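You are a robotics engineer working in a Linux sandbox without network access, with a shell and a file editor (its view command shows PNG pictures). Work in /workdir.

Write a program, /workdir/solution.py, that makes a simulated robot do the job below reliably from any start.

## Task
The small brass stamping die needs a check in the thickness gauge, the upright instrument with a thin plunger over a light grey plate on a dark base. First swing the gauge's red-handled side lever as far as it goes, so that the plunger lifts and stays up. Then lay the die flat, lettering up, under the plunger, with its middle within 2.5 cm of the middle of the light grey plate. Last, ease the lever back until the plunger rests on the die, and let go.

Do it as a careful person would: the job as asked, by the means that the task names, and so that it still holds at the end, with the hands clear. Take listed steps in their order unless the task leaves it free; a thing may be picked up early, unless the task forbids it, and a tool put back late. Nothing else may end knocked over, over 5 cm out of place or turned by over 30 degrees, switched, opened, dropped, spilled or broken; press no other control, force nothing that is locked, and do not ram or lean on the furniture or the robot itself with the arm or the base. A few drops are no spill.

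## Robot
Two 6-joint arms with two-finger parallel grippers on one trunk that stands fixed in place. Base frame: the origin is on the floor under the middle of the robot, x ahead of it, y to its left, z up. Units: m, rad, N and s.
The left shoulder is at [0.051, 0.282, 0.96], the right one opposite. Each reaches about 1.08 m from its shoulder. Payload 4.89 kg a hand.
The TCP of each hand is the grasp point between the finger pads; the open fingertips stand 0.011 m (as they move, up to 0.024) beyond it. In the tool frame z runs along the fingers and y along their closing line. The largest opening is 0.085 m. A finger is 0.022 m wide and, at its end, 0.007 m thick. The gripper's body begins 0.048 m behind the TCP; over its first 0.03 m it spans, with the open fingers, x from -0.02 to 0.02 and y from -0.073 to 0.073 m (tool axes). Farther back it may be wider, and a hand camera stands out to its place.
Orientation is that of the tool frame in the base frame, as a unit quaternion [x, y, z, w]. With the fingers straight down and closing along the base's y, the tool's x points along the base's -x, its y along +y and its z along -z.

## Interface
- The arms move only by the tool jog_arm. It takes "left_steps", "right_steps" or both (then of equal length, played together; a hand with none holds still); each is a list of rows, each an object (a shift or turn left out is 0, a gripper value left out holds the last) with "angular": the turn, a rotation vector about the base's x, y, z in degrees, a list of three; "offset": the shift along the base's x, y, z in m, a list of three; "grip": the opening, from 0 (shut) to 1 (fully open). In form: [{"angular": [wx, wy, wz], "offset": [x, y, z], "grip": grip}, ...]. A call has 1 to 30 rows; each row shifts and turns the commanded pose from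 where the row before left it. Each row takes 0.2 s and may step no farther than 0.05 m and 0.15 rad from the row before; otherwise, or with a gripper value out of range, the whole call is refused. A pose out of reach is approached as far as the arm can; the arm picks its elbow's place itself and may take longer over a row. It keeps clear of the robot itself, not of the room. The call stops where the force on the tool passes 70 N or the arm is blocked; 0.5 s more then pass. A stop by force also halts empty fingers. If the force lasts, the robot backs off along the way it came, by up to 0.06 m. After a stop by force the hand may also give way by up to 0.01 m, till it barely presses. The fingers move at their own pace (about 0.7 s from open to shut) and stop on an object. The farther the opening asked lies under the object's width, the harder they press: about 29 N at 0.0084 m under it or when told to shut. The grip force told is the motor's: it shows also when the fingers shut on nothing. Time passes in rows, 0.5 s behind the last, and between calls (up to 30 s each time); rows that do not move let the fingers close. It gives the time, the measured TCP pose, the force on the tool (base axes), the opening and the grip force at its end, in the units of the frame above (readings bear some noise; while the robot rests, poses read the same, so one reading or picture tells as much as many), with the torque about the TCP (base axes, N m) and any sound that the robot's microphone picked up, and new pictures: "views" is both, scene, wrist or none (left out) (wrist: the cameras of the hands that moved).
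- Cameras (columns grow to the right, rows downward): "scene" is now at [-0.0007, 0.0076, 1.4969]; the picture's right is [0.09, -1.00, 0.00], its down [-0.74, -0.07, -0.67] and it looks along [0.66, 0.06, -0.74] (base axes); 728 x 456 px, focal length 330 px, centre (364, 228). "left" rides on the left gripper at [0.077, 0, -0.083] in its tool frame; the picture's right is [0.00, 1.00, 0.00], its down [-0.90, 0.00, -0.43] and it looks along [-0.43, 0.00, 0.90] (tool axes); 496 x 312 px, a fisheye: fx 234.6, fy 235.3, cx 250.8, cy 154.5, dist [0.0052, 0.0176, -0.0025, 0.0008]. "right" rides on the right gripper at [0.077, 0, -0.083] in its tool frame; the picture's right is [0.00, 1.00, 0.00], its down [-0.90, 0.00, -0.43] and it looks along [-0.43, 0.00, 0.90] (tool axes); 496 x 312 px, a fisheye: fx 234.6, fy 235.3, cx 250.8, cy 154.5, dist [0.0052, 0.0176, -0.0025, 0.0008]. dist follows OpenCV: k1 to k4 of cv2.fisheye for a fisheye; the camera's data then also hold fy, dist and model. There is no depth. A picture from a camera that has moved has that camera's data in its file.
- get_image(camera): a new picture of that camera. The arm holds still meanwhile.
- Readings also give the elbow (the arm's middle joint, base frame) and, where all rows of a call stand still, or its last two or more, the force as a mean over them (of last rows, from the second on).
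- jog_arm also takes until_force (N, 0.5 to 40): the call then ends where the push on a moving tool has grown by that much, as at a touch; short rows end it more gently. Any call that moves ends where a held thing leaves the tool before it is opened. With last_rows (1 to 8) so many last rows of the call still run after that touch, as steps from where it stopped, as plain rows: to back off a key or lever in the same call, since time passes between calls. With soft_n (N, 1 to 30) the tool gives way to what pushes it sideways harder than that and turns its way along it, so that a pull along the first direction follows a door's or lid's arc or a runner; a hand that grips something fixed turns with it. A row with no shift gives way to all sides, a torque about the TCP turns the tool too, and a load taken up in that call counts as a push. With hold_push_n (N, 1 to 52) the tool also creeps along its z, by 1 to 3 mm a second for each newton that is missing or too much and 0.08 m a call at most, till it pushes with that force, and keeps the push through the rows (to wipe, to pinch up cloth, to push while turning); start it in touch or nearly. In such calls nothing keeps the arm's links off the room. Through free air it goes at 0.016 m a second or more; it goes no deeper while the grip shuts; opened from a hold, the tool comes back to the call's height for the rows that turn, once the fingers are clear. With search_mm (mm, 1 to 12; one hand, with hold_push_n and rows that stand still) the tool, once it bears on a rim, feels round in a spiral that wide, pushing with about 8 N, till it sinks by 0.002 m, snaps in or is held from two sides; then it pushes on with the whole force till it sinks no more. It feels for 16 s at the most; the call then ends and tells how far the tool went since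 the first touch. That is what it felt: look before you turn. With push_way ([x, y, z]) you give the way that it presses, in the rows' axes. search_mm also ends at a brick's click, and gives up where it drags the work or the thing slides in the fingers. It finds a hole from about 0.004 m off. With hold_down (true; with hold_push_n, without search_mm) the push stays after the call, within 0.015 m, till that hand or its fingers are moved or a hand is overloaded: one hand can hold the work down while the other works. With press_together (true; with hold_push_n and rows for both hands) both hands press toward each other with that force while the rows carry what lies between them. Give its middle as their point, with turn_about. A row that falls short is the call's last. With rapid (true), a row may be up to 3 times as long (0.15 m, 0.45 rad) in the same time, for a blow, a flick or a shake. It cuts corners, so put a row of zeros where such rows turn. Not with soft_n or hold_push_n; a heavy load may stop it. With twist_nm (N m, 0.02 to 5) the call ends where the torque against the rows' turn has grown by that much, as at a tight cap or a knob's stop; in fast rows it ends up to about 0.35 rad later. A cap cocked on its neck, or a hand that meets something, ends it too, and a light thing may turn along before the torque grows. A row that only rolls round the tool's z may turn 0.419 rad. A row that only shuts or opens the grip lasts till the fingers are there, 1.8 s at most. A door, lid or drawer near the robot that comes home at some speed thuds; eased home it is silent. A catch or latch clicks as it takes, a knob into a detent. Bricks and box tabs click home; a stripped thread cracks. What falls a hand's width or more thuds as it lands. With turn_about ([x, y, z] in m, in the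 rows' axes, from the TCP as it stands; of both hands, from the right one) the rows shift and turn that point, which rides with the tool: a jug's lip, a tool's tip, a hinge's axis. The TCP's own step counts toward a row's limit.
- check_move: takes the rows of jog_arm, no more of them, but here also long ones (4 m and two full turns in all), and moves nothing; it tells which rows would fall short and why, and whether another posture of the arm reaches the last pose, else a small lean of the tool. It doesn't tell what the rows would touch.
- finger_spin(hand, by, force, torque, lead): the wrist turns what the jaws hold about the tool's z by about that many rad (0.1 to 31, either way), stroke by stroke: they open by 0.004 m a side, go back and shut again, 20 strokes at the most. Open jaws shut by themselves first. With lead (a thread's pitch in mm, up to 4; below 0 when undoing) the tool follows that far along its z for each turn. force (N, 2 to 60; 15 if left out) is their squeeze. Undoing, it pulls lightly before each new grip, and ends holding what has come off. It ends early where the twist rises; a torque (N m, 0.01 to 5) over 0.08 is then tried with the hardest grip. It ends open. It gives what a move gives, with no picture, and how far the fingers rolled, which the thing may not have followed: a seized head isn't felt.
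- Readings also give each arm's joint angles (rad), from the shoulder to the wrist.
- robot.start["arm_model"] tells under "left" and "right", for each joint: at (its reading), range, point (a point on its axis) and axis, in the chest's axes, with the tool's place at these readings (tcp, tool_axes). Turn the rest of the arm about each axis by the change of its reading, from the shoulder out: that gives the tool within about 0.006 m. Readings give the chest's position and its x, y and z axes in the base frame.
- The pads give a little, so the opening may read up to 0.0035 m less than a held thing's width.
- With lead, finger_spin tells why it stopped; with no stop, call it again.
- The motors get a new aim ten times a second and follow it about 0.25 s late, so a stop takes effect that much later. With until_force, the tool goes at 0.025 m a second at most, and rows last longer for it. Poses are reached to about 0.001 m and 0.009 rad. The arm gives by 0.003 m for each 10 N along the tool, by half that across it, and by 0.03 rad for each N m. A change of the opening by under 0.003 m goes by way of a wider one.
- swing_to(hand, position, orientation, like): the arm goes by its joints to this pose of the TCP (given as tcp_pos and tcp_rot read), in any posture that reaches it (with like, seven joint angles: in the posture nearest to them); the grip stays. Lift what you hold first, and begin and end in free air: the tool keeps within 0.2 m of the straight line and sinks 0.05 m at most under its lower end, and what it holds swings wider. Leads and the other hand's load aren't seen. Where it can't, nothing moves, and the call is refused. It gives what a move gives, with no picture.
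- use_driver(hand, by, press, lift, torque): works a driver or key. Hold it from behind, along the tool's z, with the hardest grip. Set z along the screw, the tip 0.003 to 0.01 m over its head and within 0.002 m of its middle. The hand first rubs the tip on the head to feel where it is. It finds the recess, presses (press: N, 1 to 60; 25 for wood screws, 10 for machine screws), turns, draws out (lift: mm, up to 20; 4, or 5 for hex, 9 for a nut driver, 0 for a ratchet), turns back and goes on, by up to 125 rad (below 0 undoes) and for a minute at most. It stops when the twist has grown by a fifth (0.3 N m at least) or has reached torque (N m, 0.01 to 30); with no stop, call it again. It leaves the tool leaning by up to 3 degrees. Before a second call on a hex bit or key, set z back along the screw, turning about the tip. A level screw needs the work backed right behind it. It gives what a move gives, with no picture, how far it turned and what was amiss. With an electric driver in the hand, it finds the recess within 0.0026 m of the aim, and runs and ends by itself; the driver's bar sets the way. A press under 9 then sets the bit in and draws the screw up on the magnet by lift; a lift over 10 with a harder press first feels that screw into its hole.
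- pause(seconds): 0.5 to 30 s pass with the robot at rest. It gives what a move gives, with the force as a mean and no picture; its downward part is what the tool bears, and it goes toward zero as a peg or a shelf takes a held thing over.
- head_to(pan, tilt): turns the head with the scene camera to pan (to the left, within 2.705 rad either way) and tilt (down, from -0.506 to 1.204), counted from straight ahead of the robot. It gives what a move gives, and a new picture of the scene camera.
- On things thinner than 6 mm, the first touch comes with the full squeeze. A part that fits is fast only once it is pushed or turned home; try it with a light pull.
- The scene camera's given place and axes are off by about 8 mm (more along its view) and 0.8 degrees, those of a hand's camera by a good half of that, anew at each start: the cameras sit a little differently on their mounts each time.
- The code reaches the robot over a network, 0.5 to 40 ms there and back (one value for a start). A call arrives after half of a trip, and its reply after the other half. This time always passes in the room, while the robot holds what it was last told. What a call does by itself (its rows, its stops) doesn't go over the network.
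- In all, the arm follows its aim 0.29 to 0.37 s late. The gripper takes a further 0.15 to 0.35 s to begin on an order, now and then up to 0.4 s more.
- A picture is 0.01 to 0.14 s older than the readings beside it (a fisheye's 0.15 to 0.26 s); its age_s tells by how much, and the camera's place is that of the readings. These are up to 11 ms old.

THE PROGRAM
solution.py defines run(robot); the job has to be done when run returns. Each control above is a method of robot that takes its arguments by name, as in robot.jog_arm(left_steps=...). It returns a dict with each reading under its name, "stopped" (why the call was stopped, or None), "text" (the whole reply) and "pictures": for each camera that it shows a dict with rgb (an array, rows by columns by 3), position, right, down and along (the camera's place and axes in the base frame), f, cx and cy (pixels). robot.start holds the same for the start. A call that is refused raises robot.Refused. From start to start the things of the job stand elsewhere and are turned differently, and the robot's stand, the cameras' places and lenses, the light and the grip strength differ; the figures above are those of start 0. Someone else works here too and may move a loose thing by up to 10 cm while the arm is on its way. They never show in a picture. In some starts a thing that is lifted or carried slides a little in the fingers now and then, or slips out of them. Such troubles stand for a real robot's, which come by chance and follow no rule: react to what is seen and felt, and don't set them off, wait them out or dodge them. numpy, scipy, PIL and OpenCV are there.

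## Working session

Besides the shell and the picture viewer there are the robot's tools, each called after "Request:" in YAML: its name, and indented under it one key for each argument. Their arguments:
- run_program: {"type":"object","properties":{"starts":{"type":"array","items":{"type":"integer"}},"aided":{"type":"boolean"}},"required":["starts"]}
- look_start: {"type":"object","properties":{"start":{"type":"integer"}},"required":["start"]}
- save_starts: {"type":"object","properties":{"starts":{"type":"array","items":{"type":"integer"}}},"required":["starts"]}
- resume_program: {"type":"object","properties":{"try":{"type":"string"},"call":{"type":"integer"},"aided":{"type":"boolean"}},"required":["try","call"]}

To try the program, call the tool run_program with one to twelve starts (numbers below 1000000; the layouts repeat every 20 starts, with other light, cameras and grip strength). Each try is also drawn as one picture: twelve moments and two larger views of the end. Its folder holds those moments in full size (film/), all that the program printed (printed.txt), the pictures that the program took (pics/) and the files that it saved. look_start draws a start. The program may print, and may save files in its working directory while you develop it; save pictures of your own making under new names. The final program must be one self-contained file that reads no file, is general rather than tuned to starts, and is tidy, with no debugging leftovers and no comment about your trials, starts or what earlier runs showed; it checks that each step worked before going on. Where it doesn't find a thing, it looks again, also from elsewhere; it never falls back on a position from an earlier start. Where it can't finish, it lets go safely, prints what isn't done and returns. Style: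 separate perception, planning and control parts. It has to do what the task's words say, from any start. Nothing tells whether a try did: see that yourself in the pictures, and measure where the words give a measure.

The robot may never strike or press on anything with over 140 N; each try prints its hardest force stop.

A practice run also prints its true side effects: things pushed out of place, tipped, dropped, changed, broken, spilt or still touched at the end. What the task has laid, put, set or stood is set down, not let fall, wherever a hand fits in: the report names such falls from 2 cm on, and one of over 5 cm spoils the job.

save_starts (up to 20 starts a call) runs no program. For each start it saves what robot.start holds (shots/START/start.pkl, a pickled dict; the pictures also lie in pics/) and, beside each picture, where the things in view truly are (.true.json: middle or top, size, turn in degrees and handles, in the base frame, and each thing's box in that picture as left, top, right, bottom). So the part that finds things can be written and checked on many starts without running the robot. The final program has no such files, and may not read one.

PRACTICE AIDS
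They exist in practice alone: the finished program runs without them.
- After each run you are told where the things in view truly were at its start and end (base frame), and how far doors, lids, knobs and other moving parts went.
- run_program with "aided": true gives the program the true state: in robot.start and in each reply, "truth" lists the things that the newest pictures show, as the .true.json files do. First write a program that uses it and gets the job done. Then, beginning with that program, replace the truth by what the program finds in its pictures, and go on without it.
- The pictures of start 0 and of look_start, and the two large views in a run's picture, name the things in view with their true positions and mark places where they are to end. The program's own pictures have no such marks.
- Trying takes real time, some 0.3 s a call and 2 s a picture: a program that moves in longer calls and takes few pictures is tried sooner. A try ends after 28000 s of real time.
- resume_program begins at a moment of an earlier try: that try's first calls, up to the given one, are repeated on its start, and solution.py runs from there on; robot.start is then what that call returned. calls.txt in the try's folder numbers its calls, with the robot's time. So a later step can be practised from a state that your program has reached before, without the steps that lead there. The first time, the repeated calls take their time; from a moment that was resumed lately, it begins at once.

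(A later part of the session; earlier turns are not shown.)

View /workdir/dev/c.png

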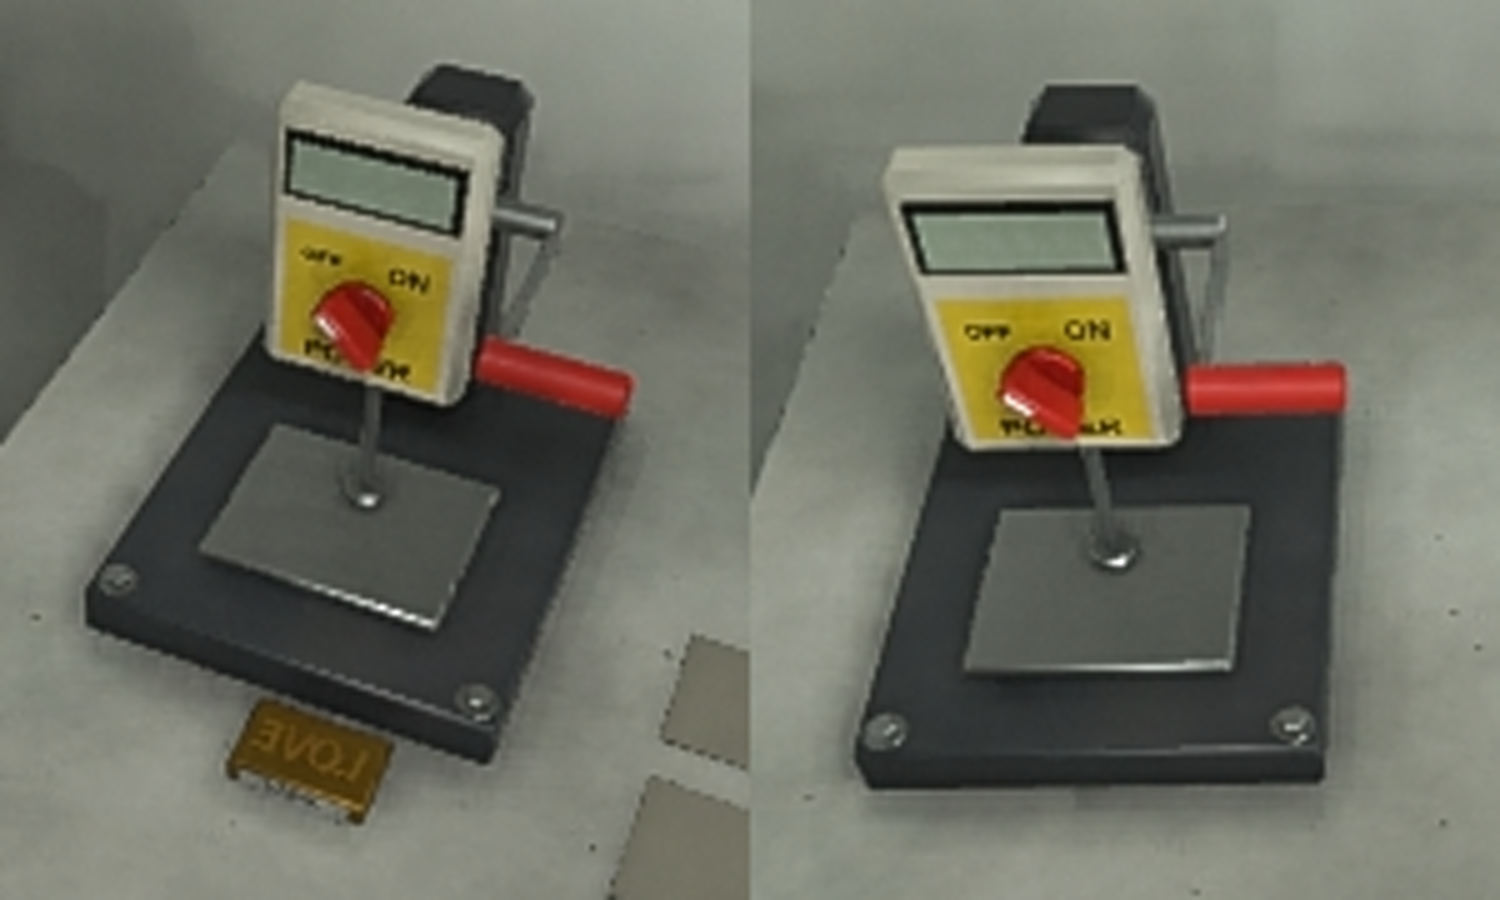

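View /workdir/dev/d.png

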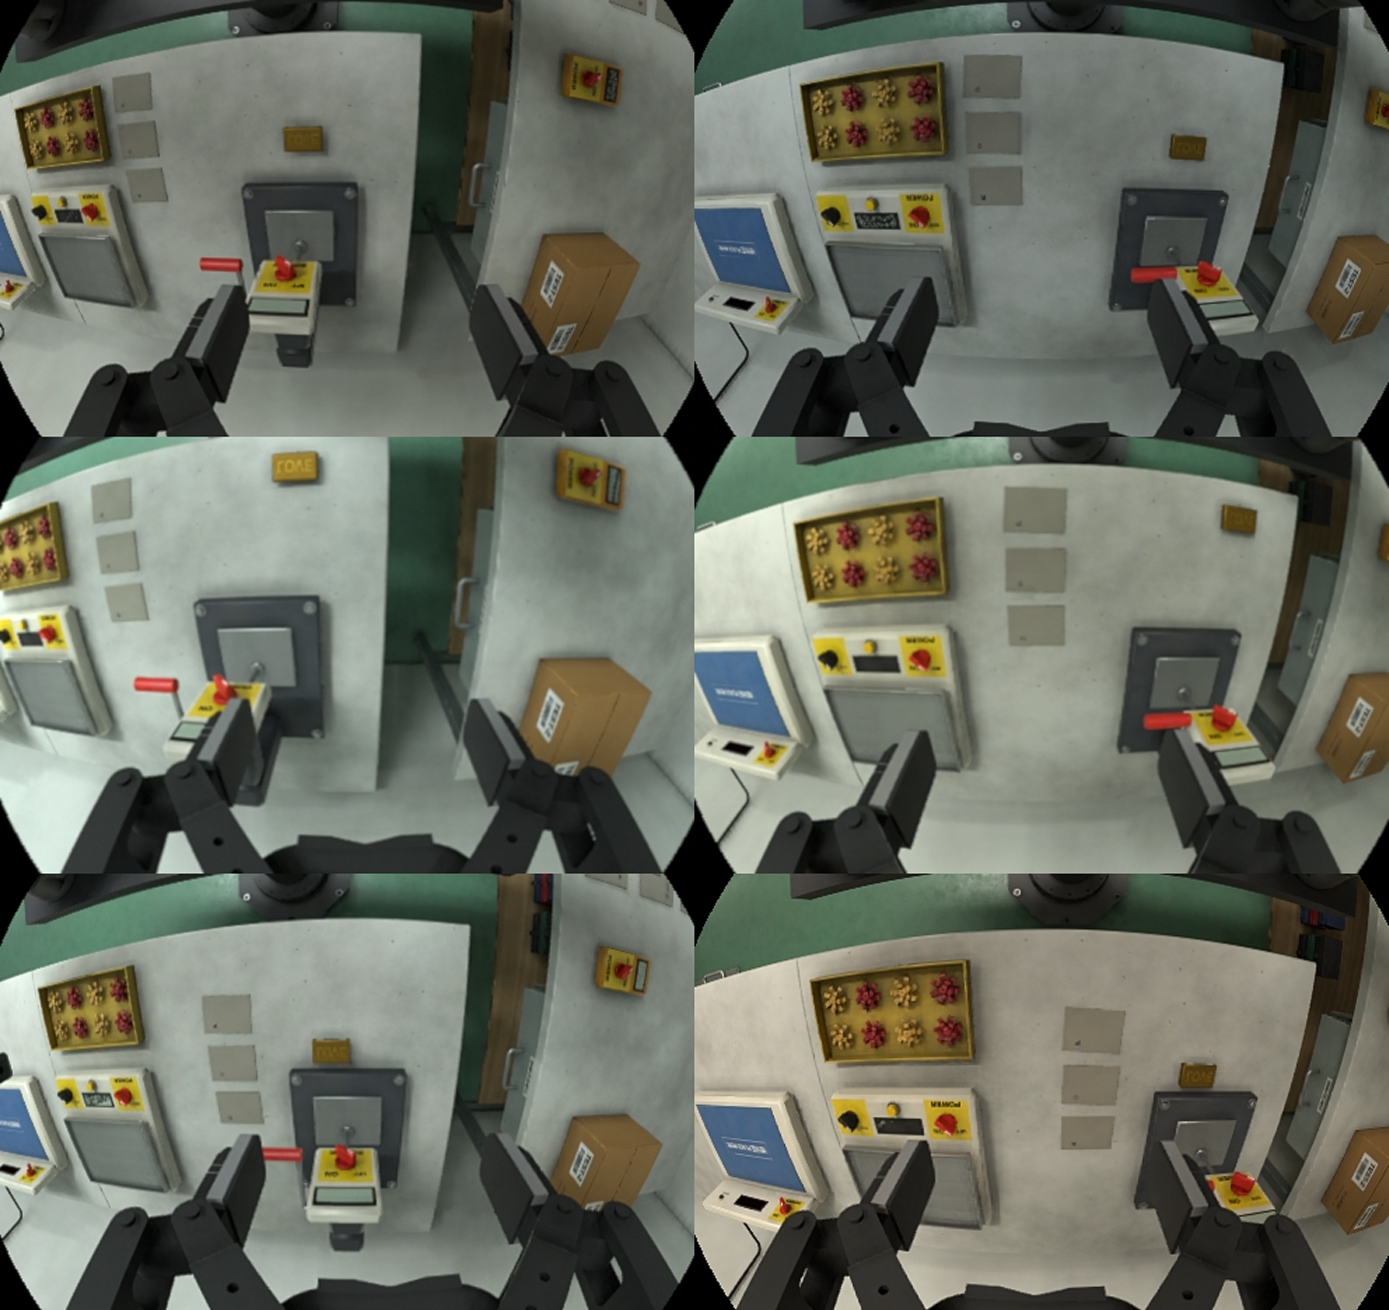

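```bash
cd /workdir; cat > solution.py <<'E'
import numpy as np, pickle
from scipy.spatial.transform import Rotation as Rot
def frame(z,xhint):
    z=np.array(z,float); z/=np.linalg.norm(z); x=np.array(xhint,float); x-=z*(x@z); x/=np.linalg.norm(x)
    return np.column_stack([x,np.cross(z,x),z])
def run(robot):
    st=dict(robot.start); log=[]
    def go(h,p,R,grip=None):
        p0=np.array(st[h+'_tcp_pos']);R0=Rot.from_quat(st[h+'_tcp_rot'])
        d=np.array(p)-p0; w=(Rot.from_matrix(R)*R0.inv()).as_rotvec()
        n=int(max(np.linalg.norm(d)/0.04,np.linalg.norm(w)/0.13))+1
        rows=[dict(offset=list(d/n),angular=list(np.degrees(w/n))) for _ in range(n)]
        if grip is not None: rows[0]['grip']=grip
        for i in range(0,n,30):
            r=robot.jog_arm(**{h+'_steps':rows[i:i+30]}); st.update(r)
        print(h,p,st[h+'_tcp_pos'],r['stopped'],st[h+'_joint angles'],st['t'])
    def snap(c):
        r=robot.get_image(camera=c); log.append((c,r['pictures'][c],{k:v for k,v in st.items() if k!='pictures'}))
        return r
    A=np.array([0.705,0.18,0.838])
    def tilt(a,yaw=0,flip=False):
        a=np.radians(a); R=frame([np.sin(a),0,-np.cos(a)],[-np.cos(a),0,-np.sin(a)])
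        if flip: R=R@np.diag([-1,-1,1])
        return Rot.from_euler('z',yaw,degrees=True).as_matrix()@R
    go('right',[0.38,-0.3,1.25],tilt(0))
    go('left',A+[-0.2,0,0.3],tilt(0)); r=snap('left'); print(r.keys()); print(r['text'])
    go('left',A+[-0.2,0,0.2],tilt(20)); snap('left')
    go('left',A+[-0.14,0,0.10],tilt(30)); snap('left'); snap('scene')
    go('right',A+[-0.22,-0.3,0.2],tilt(45,90)); snap('right')
    go('right',A+[-0.2,-0.22,0.13],tilt(55,90)); snap('right')
    go('left',A+[-0.2,0,0.13],tilt(0)); snap('right')
    go('left',A+[-0.2,0,0.13],tilt(0),0); robot.pause(seconds=1); snap('right'); snap('left')
    go('left',A+[-0.2,0,0.13],tilt(0,-90),1); robot.pause(seconds=1); snap('right')
    go('left',A+[-0.25,0.1,0.35],tilt(0))
    go('right',A+[-0.0,-0.22,0.16],tilt(55,90)); snap('right')
    go('right',A+[-0.0,-0.2,0.28],tilt(45,90)); snap('right')
    pickle.dump(log,open('log.pkl','wb'))
E
```

```text
(no output)
```

Request:
run_program:
  starts: [1]
  aided: true

```text
start 1: the program ran to its end; ended at 27 s after 26 calls; force stops 0; side effects: none; picture: runs/002_start1/film.png
truly, at the start (base frame, m): thickness gauge lifting lever middle [0.7, 0.099, 1.0], turned to -0.0 degrees (shut 0.0, open 60.0); brass die middle [0.475, 0.053, 0.808], turned -90.0 degrees; thickness gauge anvil top [0.705, 0.18, 0.838], turned -90.0 degrees
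truly, at the end (base frame, m): thickness gauge lifting lever middle [0.7, 0.099, 1.0], turned to -0.0 degrees (shut 0.0, open 60.0); brass die middle [0.475, 0.053, 0.808], turned -90.0 degrees; thickness gauge anvil top [0.705, 0.18, 0.838], turned -90.0 degrees; thickness gauge power switch middle [0.677, 0.18, 0.99], turned to 0.0 degrees (shut 0.0, open 90.0); thickness gauge foot middle [0.725, 0.18, 0.893], slid to -0.0 (shut 0.0, open 0.04); board coupon middle [0.649, -0.05, 0.801], turned -90.0 degrees; board coupon middle [0.549, -0.05, 0.801], turned -92.0 degrees; counting scale power switch middle [0.64, -0.3, 0.863], turned to 0.0 degrees (shut 0.0, open 90.0); board coupon middle [0.449, -0.05, 0.801], turned -93.0 degrees
truly, parts that move: thickness gauge lifting lever turns from 0 (shut) to 60 (open) degrees: -0 at the start, -0 to -0 on the way, -0 at the end; thickness gauge power switch turns from 0 (shut) to 90 (open) degrees: 0 at the start, 0 to 0 on the way, 0 at the end; thickness gauge foot slides from 0 (shut) to 40 (open) mm: -0 at the start, -0 to -0 on the way, -0 at the end; counting scale power switch turns from 0 (shut) to 90 (open) degrees: 0 at the start, 0 to 0 on the way, 0 at the end; counting scale tare button slides from 0 (shut) to 5 (open) mm: -0 at the start, -0 to -0 on the way, -0 at the end; counting scale pan slides from -2 (shut) to 8 (open) mm: 1.2 at the start, 1.2 to 1.2 on the way, 1.2 at the end
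right [0.38, -0.3, 1.25] [0.381, -0.3003, 1.2529] None [-0.049, -0.367, 0.0, 1.578, 1.211, 1.566, -0.049] 1.6
left [0.505 0.18  1.138] [0.5037, 0.1806, 1.138] None [0.225, -0.012, 0.0, 1.593, 1.58, 1.571, 0.223] 3.4
dict_keys(['stopped', 'text', 'taken', 'truth', 'pictures'])
taken
left [0.505 0.18  1.038] [0.5047, 0.177, 1.0365] None [0.281, -0.096, 0.0, 2.065, 2.306, 1.667, 0.264] 4.6
left [0.565 0.18  0.938] [0.5658, 0.1795, 0.94] None [0.258, 0.168, 0.0, 2.197, 2.878, 1.696, 0.225] 5.8
right [ 0.485 -0.12   1.038] [0.4876, -0.1209, 1.0344] None [-0.016, -0.058, 0.0, 2.098, 2.028, 0.784, -1.592] 9.4
right [ 0.505 -0.04   0.968] [0.5037, -0.0386, 0.9677] None [0.11, 0.216, 0.0, 2.159, 2.527, 0.625, -1.379] 10.8
left [0.505 0.18  0.968] [0.5046, 0.1826, 0.9684] None [0.218, 0.079, 0.0, 1.951, 2.032, 1.564, 0.22] 12.5
left [0.505 0.18  0.968] [0.5058, 0.1804, 0.9669] None [0.227, 0.089, 0.0, 1.943, 2.028, 1.576, 0.23] 13.9
left [0.505 0.18  0.968] [0.5045, 0.1802, 0.9701] None [0.227, 0.082, 0.0, 1.939, 2.019, 1.571, -1.346] 18.6
left [0.455 0.28  1.188] [0.4533, 0.2803, 1.1873] None [0.017, -0.22, 0.0, 1.651, 1.433, 1.574, 0.017] 23.3
right [ 0.705 -0.04   0.998] [0.7035, -0.0397, 0.9959] None [0.075, 0.541, 0.0, 1.564, 2.208, 0.62, -1.44] 25.1
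right [ 0.705 -0.02   1.118] [0.7064, -0.0196, 1.1179] None [0.143, 0.456, 0.0, 1.288, 1.887, 0.794, -1.367] 26.5
```

```bash
cd /workdir; ls runs/002_start1 runs/002_start1/pics runs/002_start1/film; cat runs/002_start1/calls.txt | cut -c1-200 | head -8; cat > dev/mm.py <<'E'
import sys,cv2,numpy as np
# usage: mm.py out cols scale files...
out,cols,sc=sys.argv[1],int(sys.argv[2]),float(sys.argv[3]); fs=sys.argv[4:]
ims=[cv2.imread(f) for f in fs]
H=max(i.shape[0] for i in ims);W=max(i.shape[1] for i in ims)
rows=(len(ims)+cols-1)//cols
M=np.zeros((int(rows*H*sc)+rows,int(cols*W*sc)+cols,3),np.uint8)
for k,(i,f) in enumerate(zip(ims,fs)):
    i=cv2.resize(i,None,fx=sc,fy=sc,interpolation=cv2.INTER_CUBIC if sc>1 else cv2.INTER_AREA)
    cv2.putText(i,'/'.join(f.split('/')[-3::2])[-30:],(5,14),0,0.45,(0,255,255),1)
    y,x=int(k//cols*H*sc),int(k%cols*W*sc); M[y:y+i.shape[0],x:x+i.shape[1]]=i
cv2.imwrite(out,M)
E
python3 dev/mm.py dev/a.png 2 1.5 $(ls runs/002_start1/pics/*_left.png | tail -4);python3 dev/mm.py dev/b.png 2 1.5 $(ls runs/002_start1/pics/*_right.png | tail -7)
```

```text
runs/002_start1:
calls.txt
film
film.png
log.pkl
pics
printed.txt
solution.py

runs/002_start1/film:
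00_0s.png
01_6s.png
02_6s.png
03_6s.png
04_6s.png
05_13s.png
06_13s.png
07_19s.png
08_19s.png
09_25s.png
10_25s.png
11_27s.png

runs/002_start1/pics:
000_left.json
000_left.png
000_right.json
000_right.png
000_scene.json
000_scene.png
003_left.json
003_left.png
005_left.json
005_left.png
008_left.json
008_left.png
009_scene.json
009_scene.png
011_right.json
011_right.png
013_right.json
013_right.png
016_right.json
016_right.png
019_right.json
019_right.png
020_left.json
020_left.png
024_right.json
024_right.png
028_right.json
028_right.png
030_right.json
030_right.png
1 1.6 s jog_arm
2 3.4 s jog_arm
3 3.4 s get_image
4 4.6 s jog_arm
5 4.6 s get_image
6 5.8 s jog_arm
7 5.8 s get_image
8 5.8 s get_image
```

View /workdir/dev/a.png

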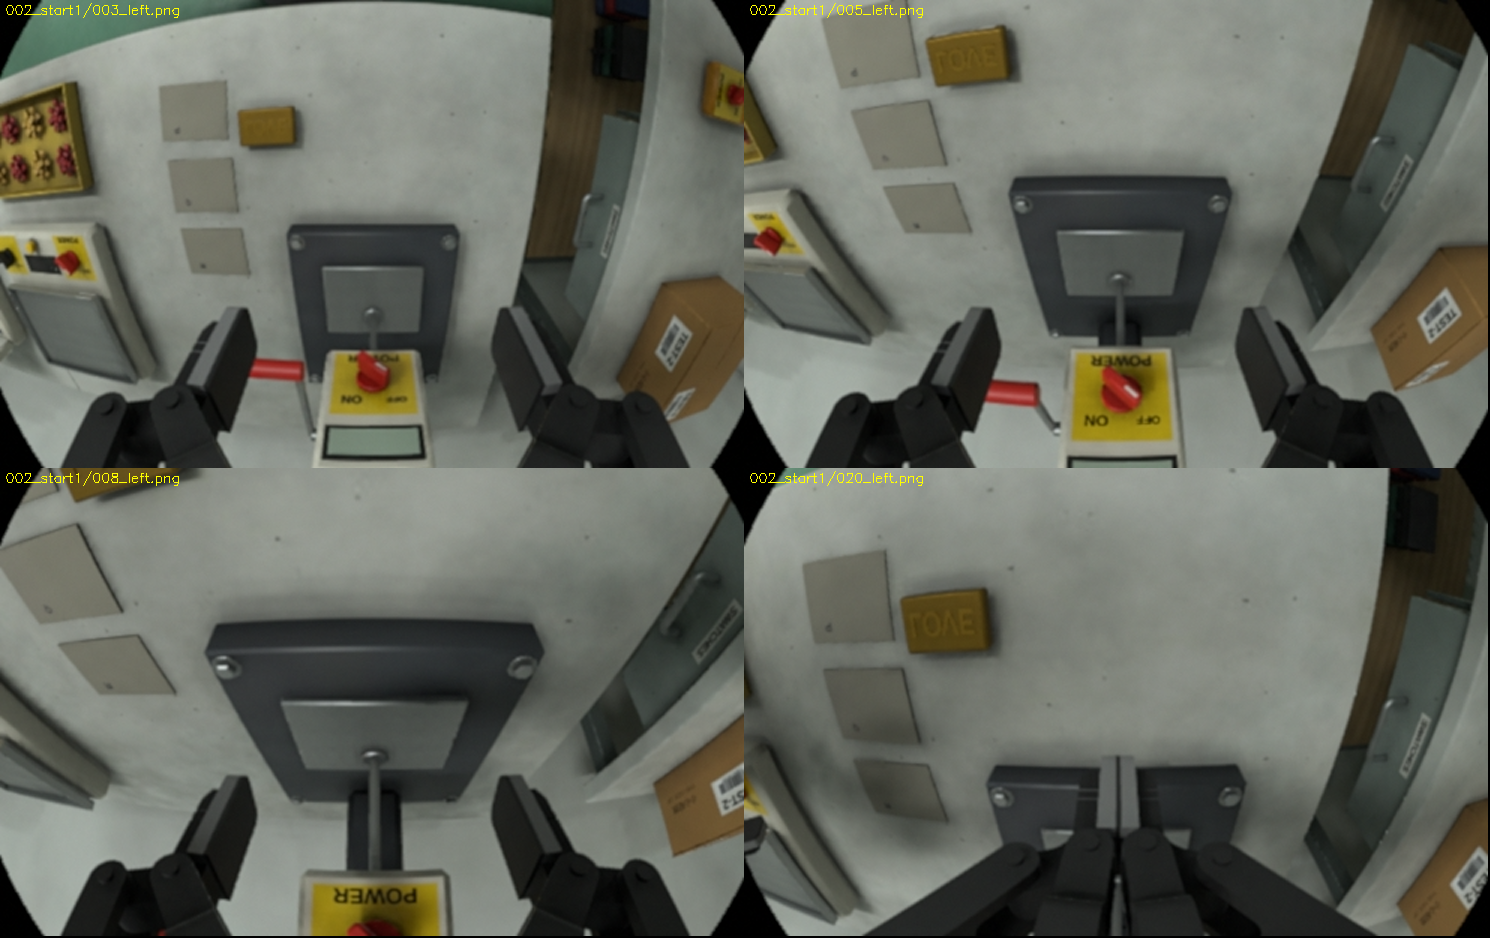

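View /workdir/dev/b.png

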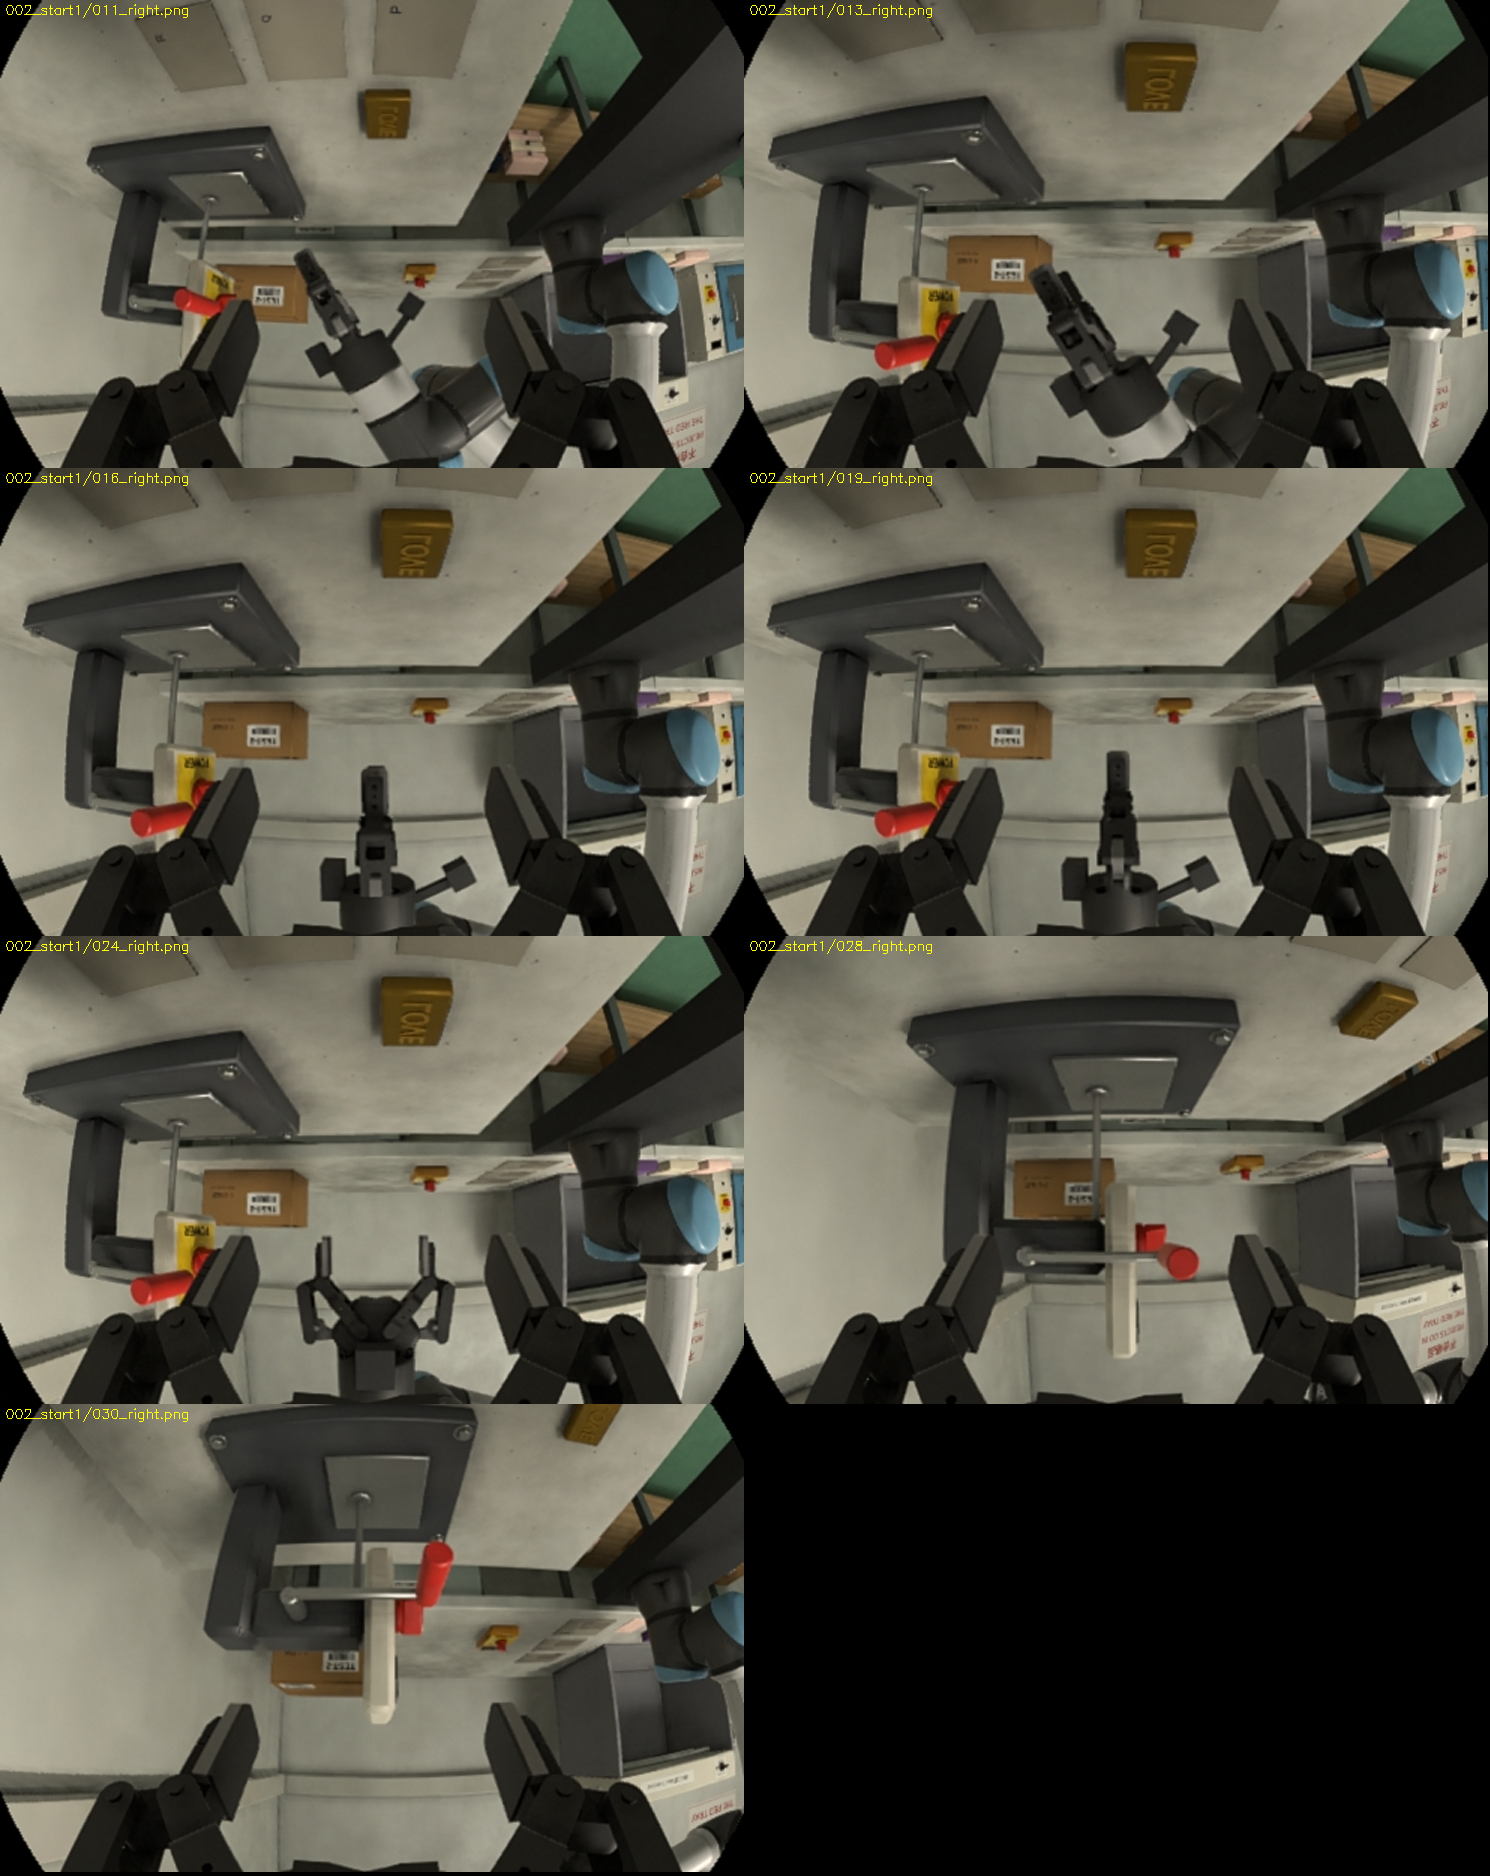

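```bash
cd /workdir; cat > dev/cam.py <<'E'
import numpy as np, cv2, json
def load(f):
    p=json.load(open(f.replace('.png','.json'))); p['rgb']=cv2.imread(f)[:,:,::-1].copy(); return p
def project(p,X):
    X=np.atleast_2d(X)-np.array(p['position']); x=X@np.array(p['right']); y=X@np.array(p['down']); z=X@np.array(p['along'])
    if p.get('model')=='fisheye':
        r=np.hypot(x,y)+1e-12; th=np.arctan2(r,z); k=p['dist']; td=th*(1+k[0]*th**2+k[1]*th**4+k[2]*th**6+k[3]*th**8)
        return np.stack([p['cx']+p['f']*td*x/r,p['cy']+p['fy']*td*y/r],-1)
    return np.stack([p['cx']+p['f']*x/z,p['cy']+p['f']*y/z],-1)
def ray(p,uv):
    uv=np.atleast_2d(np.array(uv,float)); a=(uv[:,0]-p['cx'])/p['f']; b=(uv[:,1]-p['cy'])/p.get('fy',p['f'])
    if p.get('model')=='fisheye':
        td=np.hypot(a,b)+1e-12; k=p['dist']; th=td.copy()
        for _ in range(10): th=td/(1+k[0]*th**2+k[1]*th**4+k[2]*th**6+k[3]*th**8)
        v=np.stack([np.sin(th)*a/td,np.sin(th)*b/td,np.cos(th)],-1)
    else: v=np.stack([a,b,np.ones_like(a)],-1); v/=np.linalg.norm(v,axis=1)[:,None]
    return v@np.array([p['right'],p['down'],p['along']])
def boxedges(lo,hi):
    import itertools
    C=[np.array(c) for c in itertools.product(*zip(lo,hi))]
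    return [(a,b) for i,a in enumerate(C) for b in C[:i] if (a!=b).sum()==1]
def draw(p,edges,sc=3,col=(0,255,0),im=None):
    if im is None: im=cv2.resize(p['rgb'][:,:,::-1],None,fx=sc,fy=sc,interpolation=cv2.INTER_CUBIC)
    for a,b in edges:
        uv=(project(p,np.linspace(a,b,12))+0.5)*sc-0.5
        cv2.polylines(im,[np.int32(uv*8)],False,col,1,cv2.LINE_AA,3)
    return im
E
cat > dev/ov.py <<'E'
import sys; sys.path.insert(0,'dev')
from cam import *
A=np.array([0.705,0.18,0.838])
E=boxedges(A+[-.05,-.06,-.008],A+[.05,.06,0])+boxedges(A+[-.10,-.10,-.038],A+[.16,.10,-.008])+boxedges(A+[-.015,-.045,.112],A+[.005,.045,.242])+boxedges(A+[-.05,-.13,.152],A+[-.03,-.07,.172])+boxedges(A+[-.041,-.017,.135],A+[-.015,.017,.169])+[(A+[.02,0,0],A+[.02,0,.12]),(A+[.07,-.04,.162],A+[.07,-.1,.162])]
ims=[draw(load('runs/002_start1/pics/'+f),E,3)[:,300:1150] for f in ('028_right.png','030_right.png','005_left.png','008_left.png')]
cv2.imwrite('dev/a.png',np.vstack([np.hstack(ims[:2]),np.hstack(ims[2:])]))
E
python3 dev/ov.py
```

```text
(no output)
```

View /workdir/dev/a.png

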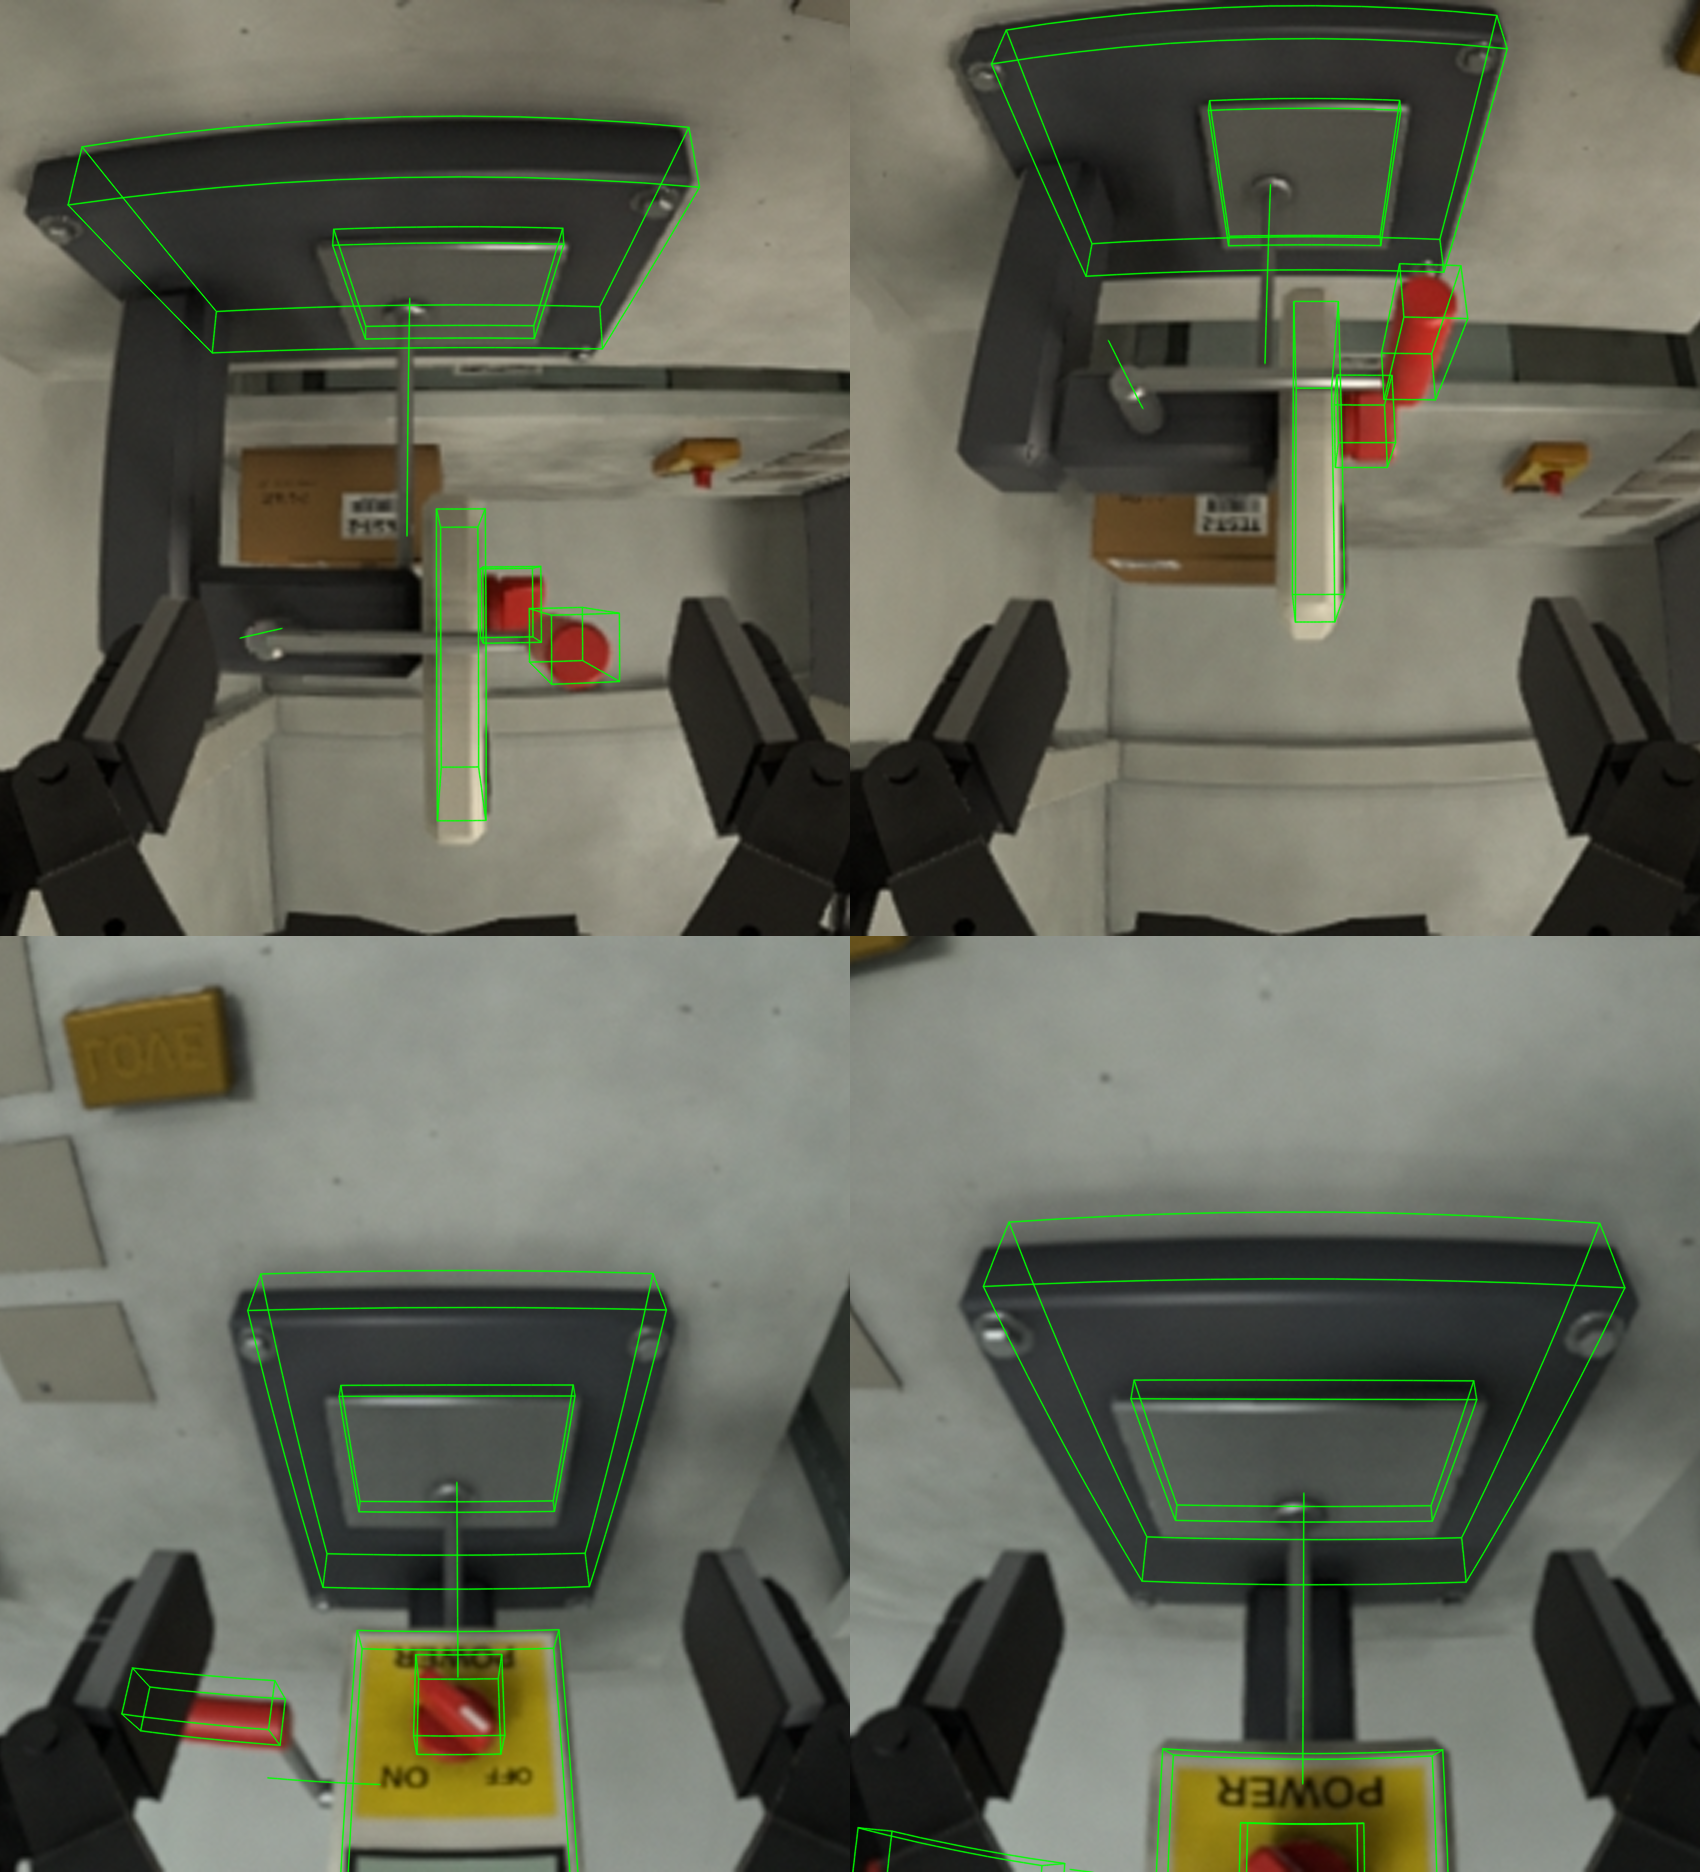

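```bash
cd /workdir; cat > dev/exp_head.py <<'E'
import numpy as np, pickle
from scipy.spatial.transform import Rotation as Rot
def frame(z,xhint):
    z=np.array(z,float); z/=np.linalg.norm(z); x=np.array(xhint,float); x-=z*(x@z); x/=np.linalg.norm(x)
    return np.column_stack([x,np.cross(z,x),z])
def tilt(a,yaw=0,roll=0):
    a=np.radians(a); R=frame([np.sin(a),0,-np.cos(a)],[-np.cos(a),0,-np.sin(a)])
    return Rot.from_euler('z',yaw,degrees=True).as_matrix()@R@Rot.from_euler('z',roll,degrees=True).as_matrix()
class X:
    def __init__(s,robot):
        s.robot=robot; s.st=dict(robot.start); s.log=[]; s.T={t['name']:t for t in robot.start.get('truth',[])}
    def go(s,h,p,R,grip=None,step=0.04,quiet=False,**kw):
        st=s.st
        p0=np.array(st[h+'_tcp_pos']);R0=Rot.from_quat(st[h+'_tcp_rot'])
        d=np.array(p)-p0; w=(Rot.from_matrix(R)*R0.inv()).as_rotvec()
        n=int(max(np.linalg.norm(d)/step,np.linalg.norm(w)/0.13))+1
        rows=[dict(offset=list(d/n),angular=list(np.degrees(w/n))) for _ in range(n)]+[dict(offset=[0,0,0])]*3
        if grip is not None: rows[0]['grip']=grip
        for i in range(0,len(rows),30):
            r=s.robot.jog_arm(**{h+'_steps':rows[i:i+30]},**kw); st.update(r)
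            if r['stopped']: break
        if not quiet: print(h,np.round(p,3),st[h+'_tcp_pos'],r['stopped'],st[h+'_joint angles'],'F',st[h+'_wrist_force'],st[h+'_finger_gap'],st['t'])
        return r
    def snap(s,c):
        r=s.robot.get_image(camera=c); s.log.append((c,r['pictures'][c],{k:v for k,v in s.st.items() if k!='pictures'},r.get('truth')))
        for t in r.get('truth',[]): s.T[t['name']]=t
        return r
    def save(s): pickle.dump(s.log,open('log.pkl','wb'))
E
cat dev/exp_head.py > solution.py; cat >> solution.py <<'E'
def run(robot):
    x=X(robot); go=x.go; snap=x.snap
    A=np.array(x.T['thickness gauge anvil']['top'])
    go('right',[0.38,-0.35,1.25],tilt(0))
    for d,R in [([-.22,0,.3],tilt(10)),([-.2,0,.2],tilt(25)),([-.18,-.1,.2],tilt(30,35)),([-.18,.12,.2],tilt(30,-35)),([-.2,0,.2],tilt(45,0,90)),([-.2,0,.15],tilt(65,0,180-20))]:
        go('left',A+d,R); snap('left')
    go('left',A+[-.2,0,.2],tilt(45,0,90))
    P=A+[0.07,-0.103,0.162]
    def H(a): a=np.radians(a); return P+0.11*np.array([-np.cos(a),0,np.sin(a)])
    R=tilt(60,0,90)
    print(R)
    go('left',H(0)-0.08*R[:,2],R,0.6); snap('left')
    go('left',H(0),R,step=0.01); snap('left')
    r=go('left',H(0),R,0.0); print(r['text']); snap('left')
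    go('left',H(0),R,0.3)
    go('right',A+[-0.05,-0.33,0.2],tilt(55,80))
    for a in list(range(0,66,5))+[66]:
        r=go('left',H(a),R,step=0.005); snap('left'); print(a,x.T['thickness gauge lifting lever']['now'],[l for l in r['text'].split('\n') if 'sound' in l or 'hear' in l])
    snap('right')
    go('left',H(60),R,0.6); snap('left'); print(x.T['thickness gauge lifting lever']['now'])
    go('left',H(60),R,0.3)
    for a in range(60,25,-5):
        r=go('left',H(a),R,step=0.005); snap('left'); print(a,x.T['thickness gauge lifting lever']['now'],[l for l in r['text'].split('\n') if 'sound' in l or 'hear' in l])
    go('left',H(30),R,0.7); robot.pause(seconds=2); snap('left'); print(x.T['thickness gauge lifting lever']['now'])
    go('left',H(30)-0.08*R[:,2],R); snap('left'); snap('right'); print(x.T)
    x.save()
E
```

```text
(no output)
```

Request:
run_program:
  starts: [1]
  aided: true

```text
start 1: the program ran to its end; ended at 78 s after 76 calls; force stops 0; side effects: none; picture: runs/003_start1/film.png
truly, at the start (base frame, m): thickness gauge lifting lever middle [0.7, 0.099, 1.0], turned to -0.0 degrees (shut 0.0, open 60.0); brass die middle [0.475, 0.053, 0.808], turned -90.0 degrees; thickness gauge anvil top [0.705, 0.18, 0.838], turned -90.0 degrees
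truly, at the end (base frame, m): thickness gauge lifting lever middle [0.7, 0.099, 1.0], turned to -0.0 degrees (shut 0.0, open 60.0); brass die middle [0.475, 0.053, 0.808], turned -90.0 degrees; thickness gauge anvil top [0.705, 0.18, 0.838], turned -90.0 degrees; thickness gauge power switch middle [0.677, 0.18, 0.99], turned to 0.0 degrees (shut 0.0, open 90.0); counting scale power switch middle [0.64, -0.3, 0.863], turned to 0.0 degrees (shut 0.0, open 90.0); thickness gauge foot middle [0.725, 0.18, 0.893], slid to -0.0 (shut 0.0, open 0.04); board coupon middle [0.649, -0.05, 0.801], turned -90.0 degrees; board coupon middle [0.549, -0.05, 0.801], turned -92.0 degrees; counting scale tare button middle [0.617, -0.4, 0.86], slid to -0.0 (shut 0.0, open 0.005); star bow middle [0.49, -0.292, 0.813], turned -95.0 degrees; board coupon middle [0.449, -0.05, 0.801], turned -93.0 degrees; counting scale pan middle [0.8, -0.4, 0.859], slid to 0.0012 (shut -0.002, open 0.008); counting scale middle [0.755, -0.4, 0.825], turned -90.0 degrees; star bow middle [0.49, -0.364, 0.813], turned -55.0 degrees; star bow middle [0.42, -0.292, 0.813], turned -20.0 degrees; counting scale mode switch middle [0.64, -0.5, 0.863], turned to 0.0 degrees (shut 0.0, open 90.0)
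truly, parts that move: thickness gauge lifting lever turns from 0 (shut) to 60 (open) degrees: -0 at the start, -0 to 60 on the way, -0 at the end; thickness gauge power switch turns from 0 (shut) to 90 (open) degrees: 0 at the start, 0 to 0 on the way, 0 at the end; thickness gauge foot slides from 0 (shut) to 40 (open) mm: -0 at the start, -0 to 40 on the way, -0 at the end; counting scale power switch turns from 0 (shut) to 90 (open) degrees: 0 at the start, 0 to 0 on the way, 0 at the end; counting scale tare button slides from 0 (shut) to 5 (open) mm: -0 at the start, -0 to -0 on the way, -0 at the end; counting scale pan slides from -2 (shut) to 8 (open) mm: 1.2 at the start, 1.2 to 1.2 on the way, 1.2 at the end; counting scale mode switch turns from 0 (shut) to 90 (open) degrees: 0 at the start, 0 to 0 on the way, 0 at the end
83, 3.295, 1.951, -1.342] F [-0.6, -0.4, -0.7] 0.0596 73.5
19.3
left [0.61  0.077 1.095] [0.6091, 0.0773, 1.098] None [0.508, 0.227, 0.0, 1.993, 3.203, 2.005, -1.29] F [0.1, 0.1, 0.3] 0.0592 77.6
{'thickness gauge lifting lever': {'name': 'thickness gauge lifting lever', 'centre': [0.7, 0.099, 1.0], 'handles': [[0.665, 0.08, 1.0]], 'moves': 'turns', 'axis': [0.0, 1.0, 0.0], 'pivot': [0.775, 0.14, 1.0], 'now': -0.0, 'shut_open': [0.0, 60.0]}, 'brass die': {'name': 'brass die', 'centre': [0.475, 0.053, 0.808], 'size': [0.07, 0.045, 0.016], 'yaw': -90.0, 'tilt': 0, 'foot_top_z': [0.8, 0.816]}, 'thickness gauge anvil': {'name': 'thickness gauge anvil', 'top': [0.705, 0.18, 0.838], 'size': [0.12, 0.1], 'yaw': -90.0}, 'thickness gauge power switch': {'name': 'thickness gauge power switch', 'centre': [0.677, 0.18, 0.99], 'handles': [[0.669, 0.18, 0.99]], 'moves': 'turns', 'axis': [1.0, 0.0, 0.0], 'pivot': [0.69, 0.18, 0.99], 'now': 0.0, 'shut_open':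 [0.0, 90.0]}, 'thickness gauge foot': {'name': 'thickness gauge foot', 'centre': [0.725, 0.18, 0.893], 'moves': 'slides', 'axis': [0.0, 0.0, 1.0], 'now': -0.0, 'shut_open': [0.0, 0.04]}, 'board coupon': {'name': 'board coupon', 'centre': [0.449, -0.05, 0.801], 'size': [0.1, 0.075, 0.002], 'yaw': -93.0, 'tilt': 0, 'foot_top_z': [0.8, 0.802]}, 'star bow': {'name': 'star bow', 'centre': [0.42, -0.292, 0.813], 'size': [0.052, 0.052, 0.019], 'yaw': -20.0, 'tilt': 0, 'foot_top_z': [0.804, 0.823]}, 'counting scale power switch': {'name': 'counting scale power switch', 'centre': [0.64, -0.3, 0.863], 'handles': [[0.64, -0.3, 0.87]], 'moves': 'turns', 'axis': [0.0, 0.0, -1.0], 'pivot': [0.64, -0.3, 0.849], 'now': 0.0, 'shut_open': [0.0, 90.0]}, 'counting scale tare button': {'name': 'counting scale tare button', 'centre': [0.617, -0.4, 0.86], 'handles': [[0.617, -0.4, 0.866]], 'moves': 'slides', 'axis': [0.0, 0.0, -1.0], 'now': -0.0, 'shut_open': [0.0, 0.005]}, 'counting scale pan': {'name': 'counting scale pan', 'centre': [0.8, -0.4, 0.859], 'moves': 'slides', 'axis': [0.0, 0.0, -1.0], 'now': 0.0012, 'shut_open': [-0.002, 0.008]}, 'counting scale': {'name': 'counting scale', 'centre': [0.755, -0.4, 0.825], 'size': [0.3, 0.32, 0.05], 'yaw': -90.0, 'tilt': 0, 'foot_top_z': [0.8, 0.85]}, 'counting scale mode switch': {'name': 'counting scale mode switch', 'centre': [0.64, -0.5, 0.863], 'handles': [[0.64, -0.5, 0.87]], 'moves': 'turns', 'axis': [0.0, 0.0, -1.0], 'pivot': [0.64, -0.5, 0.849], 'now': 0.0, 'shut_open': [0.0, 90.0]}}
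```

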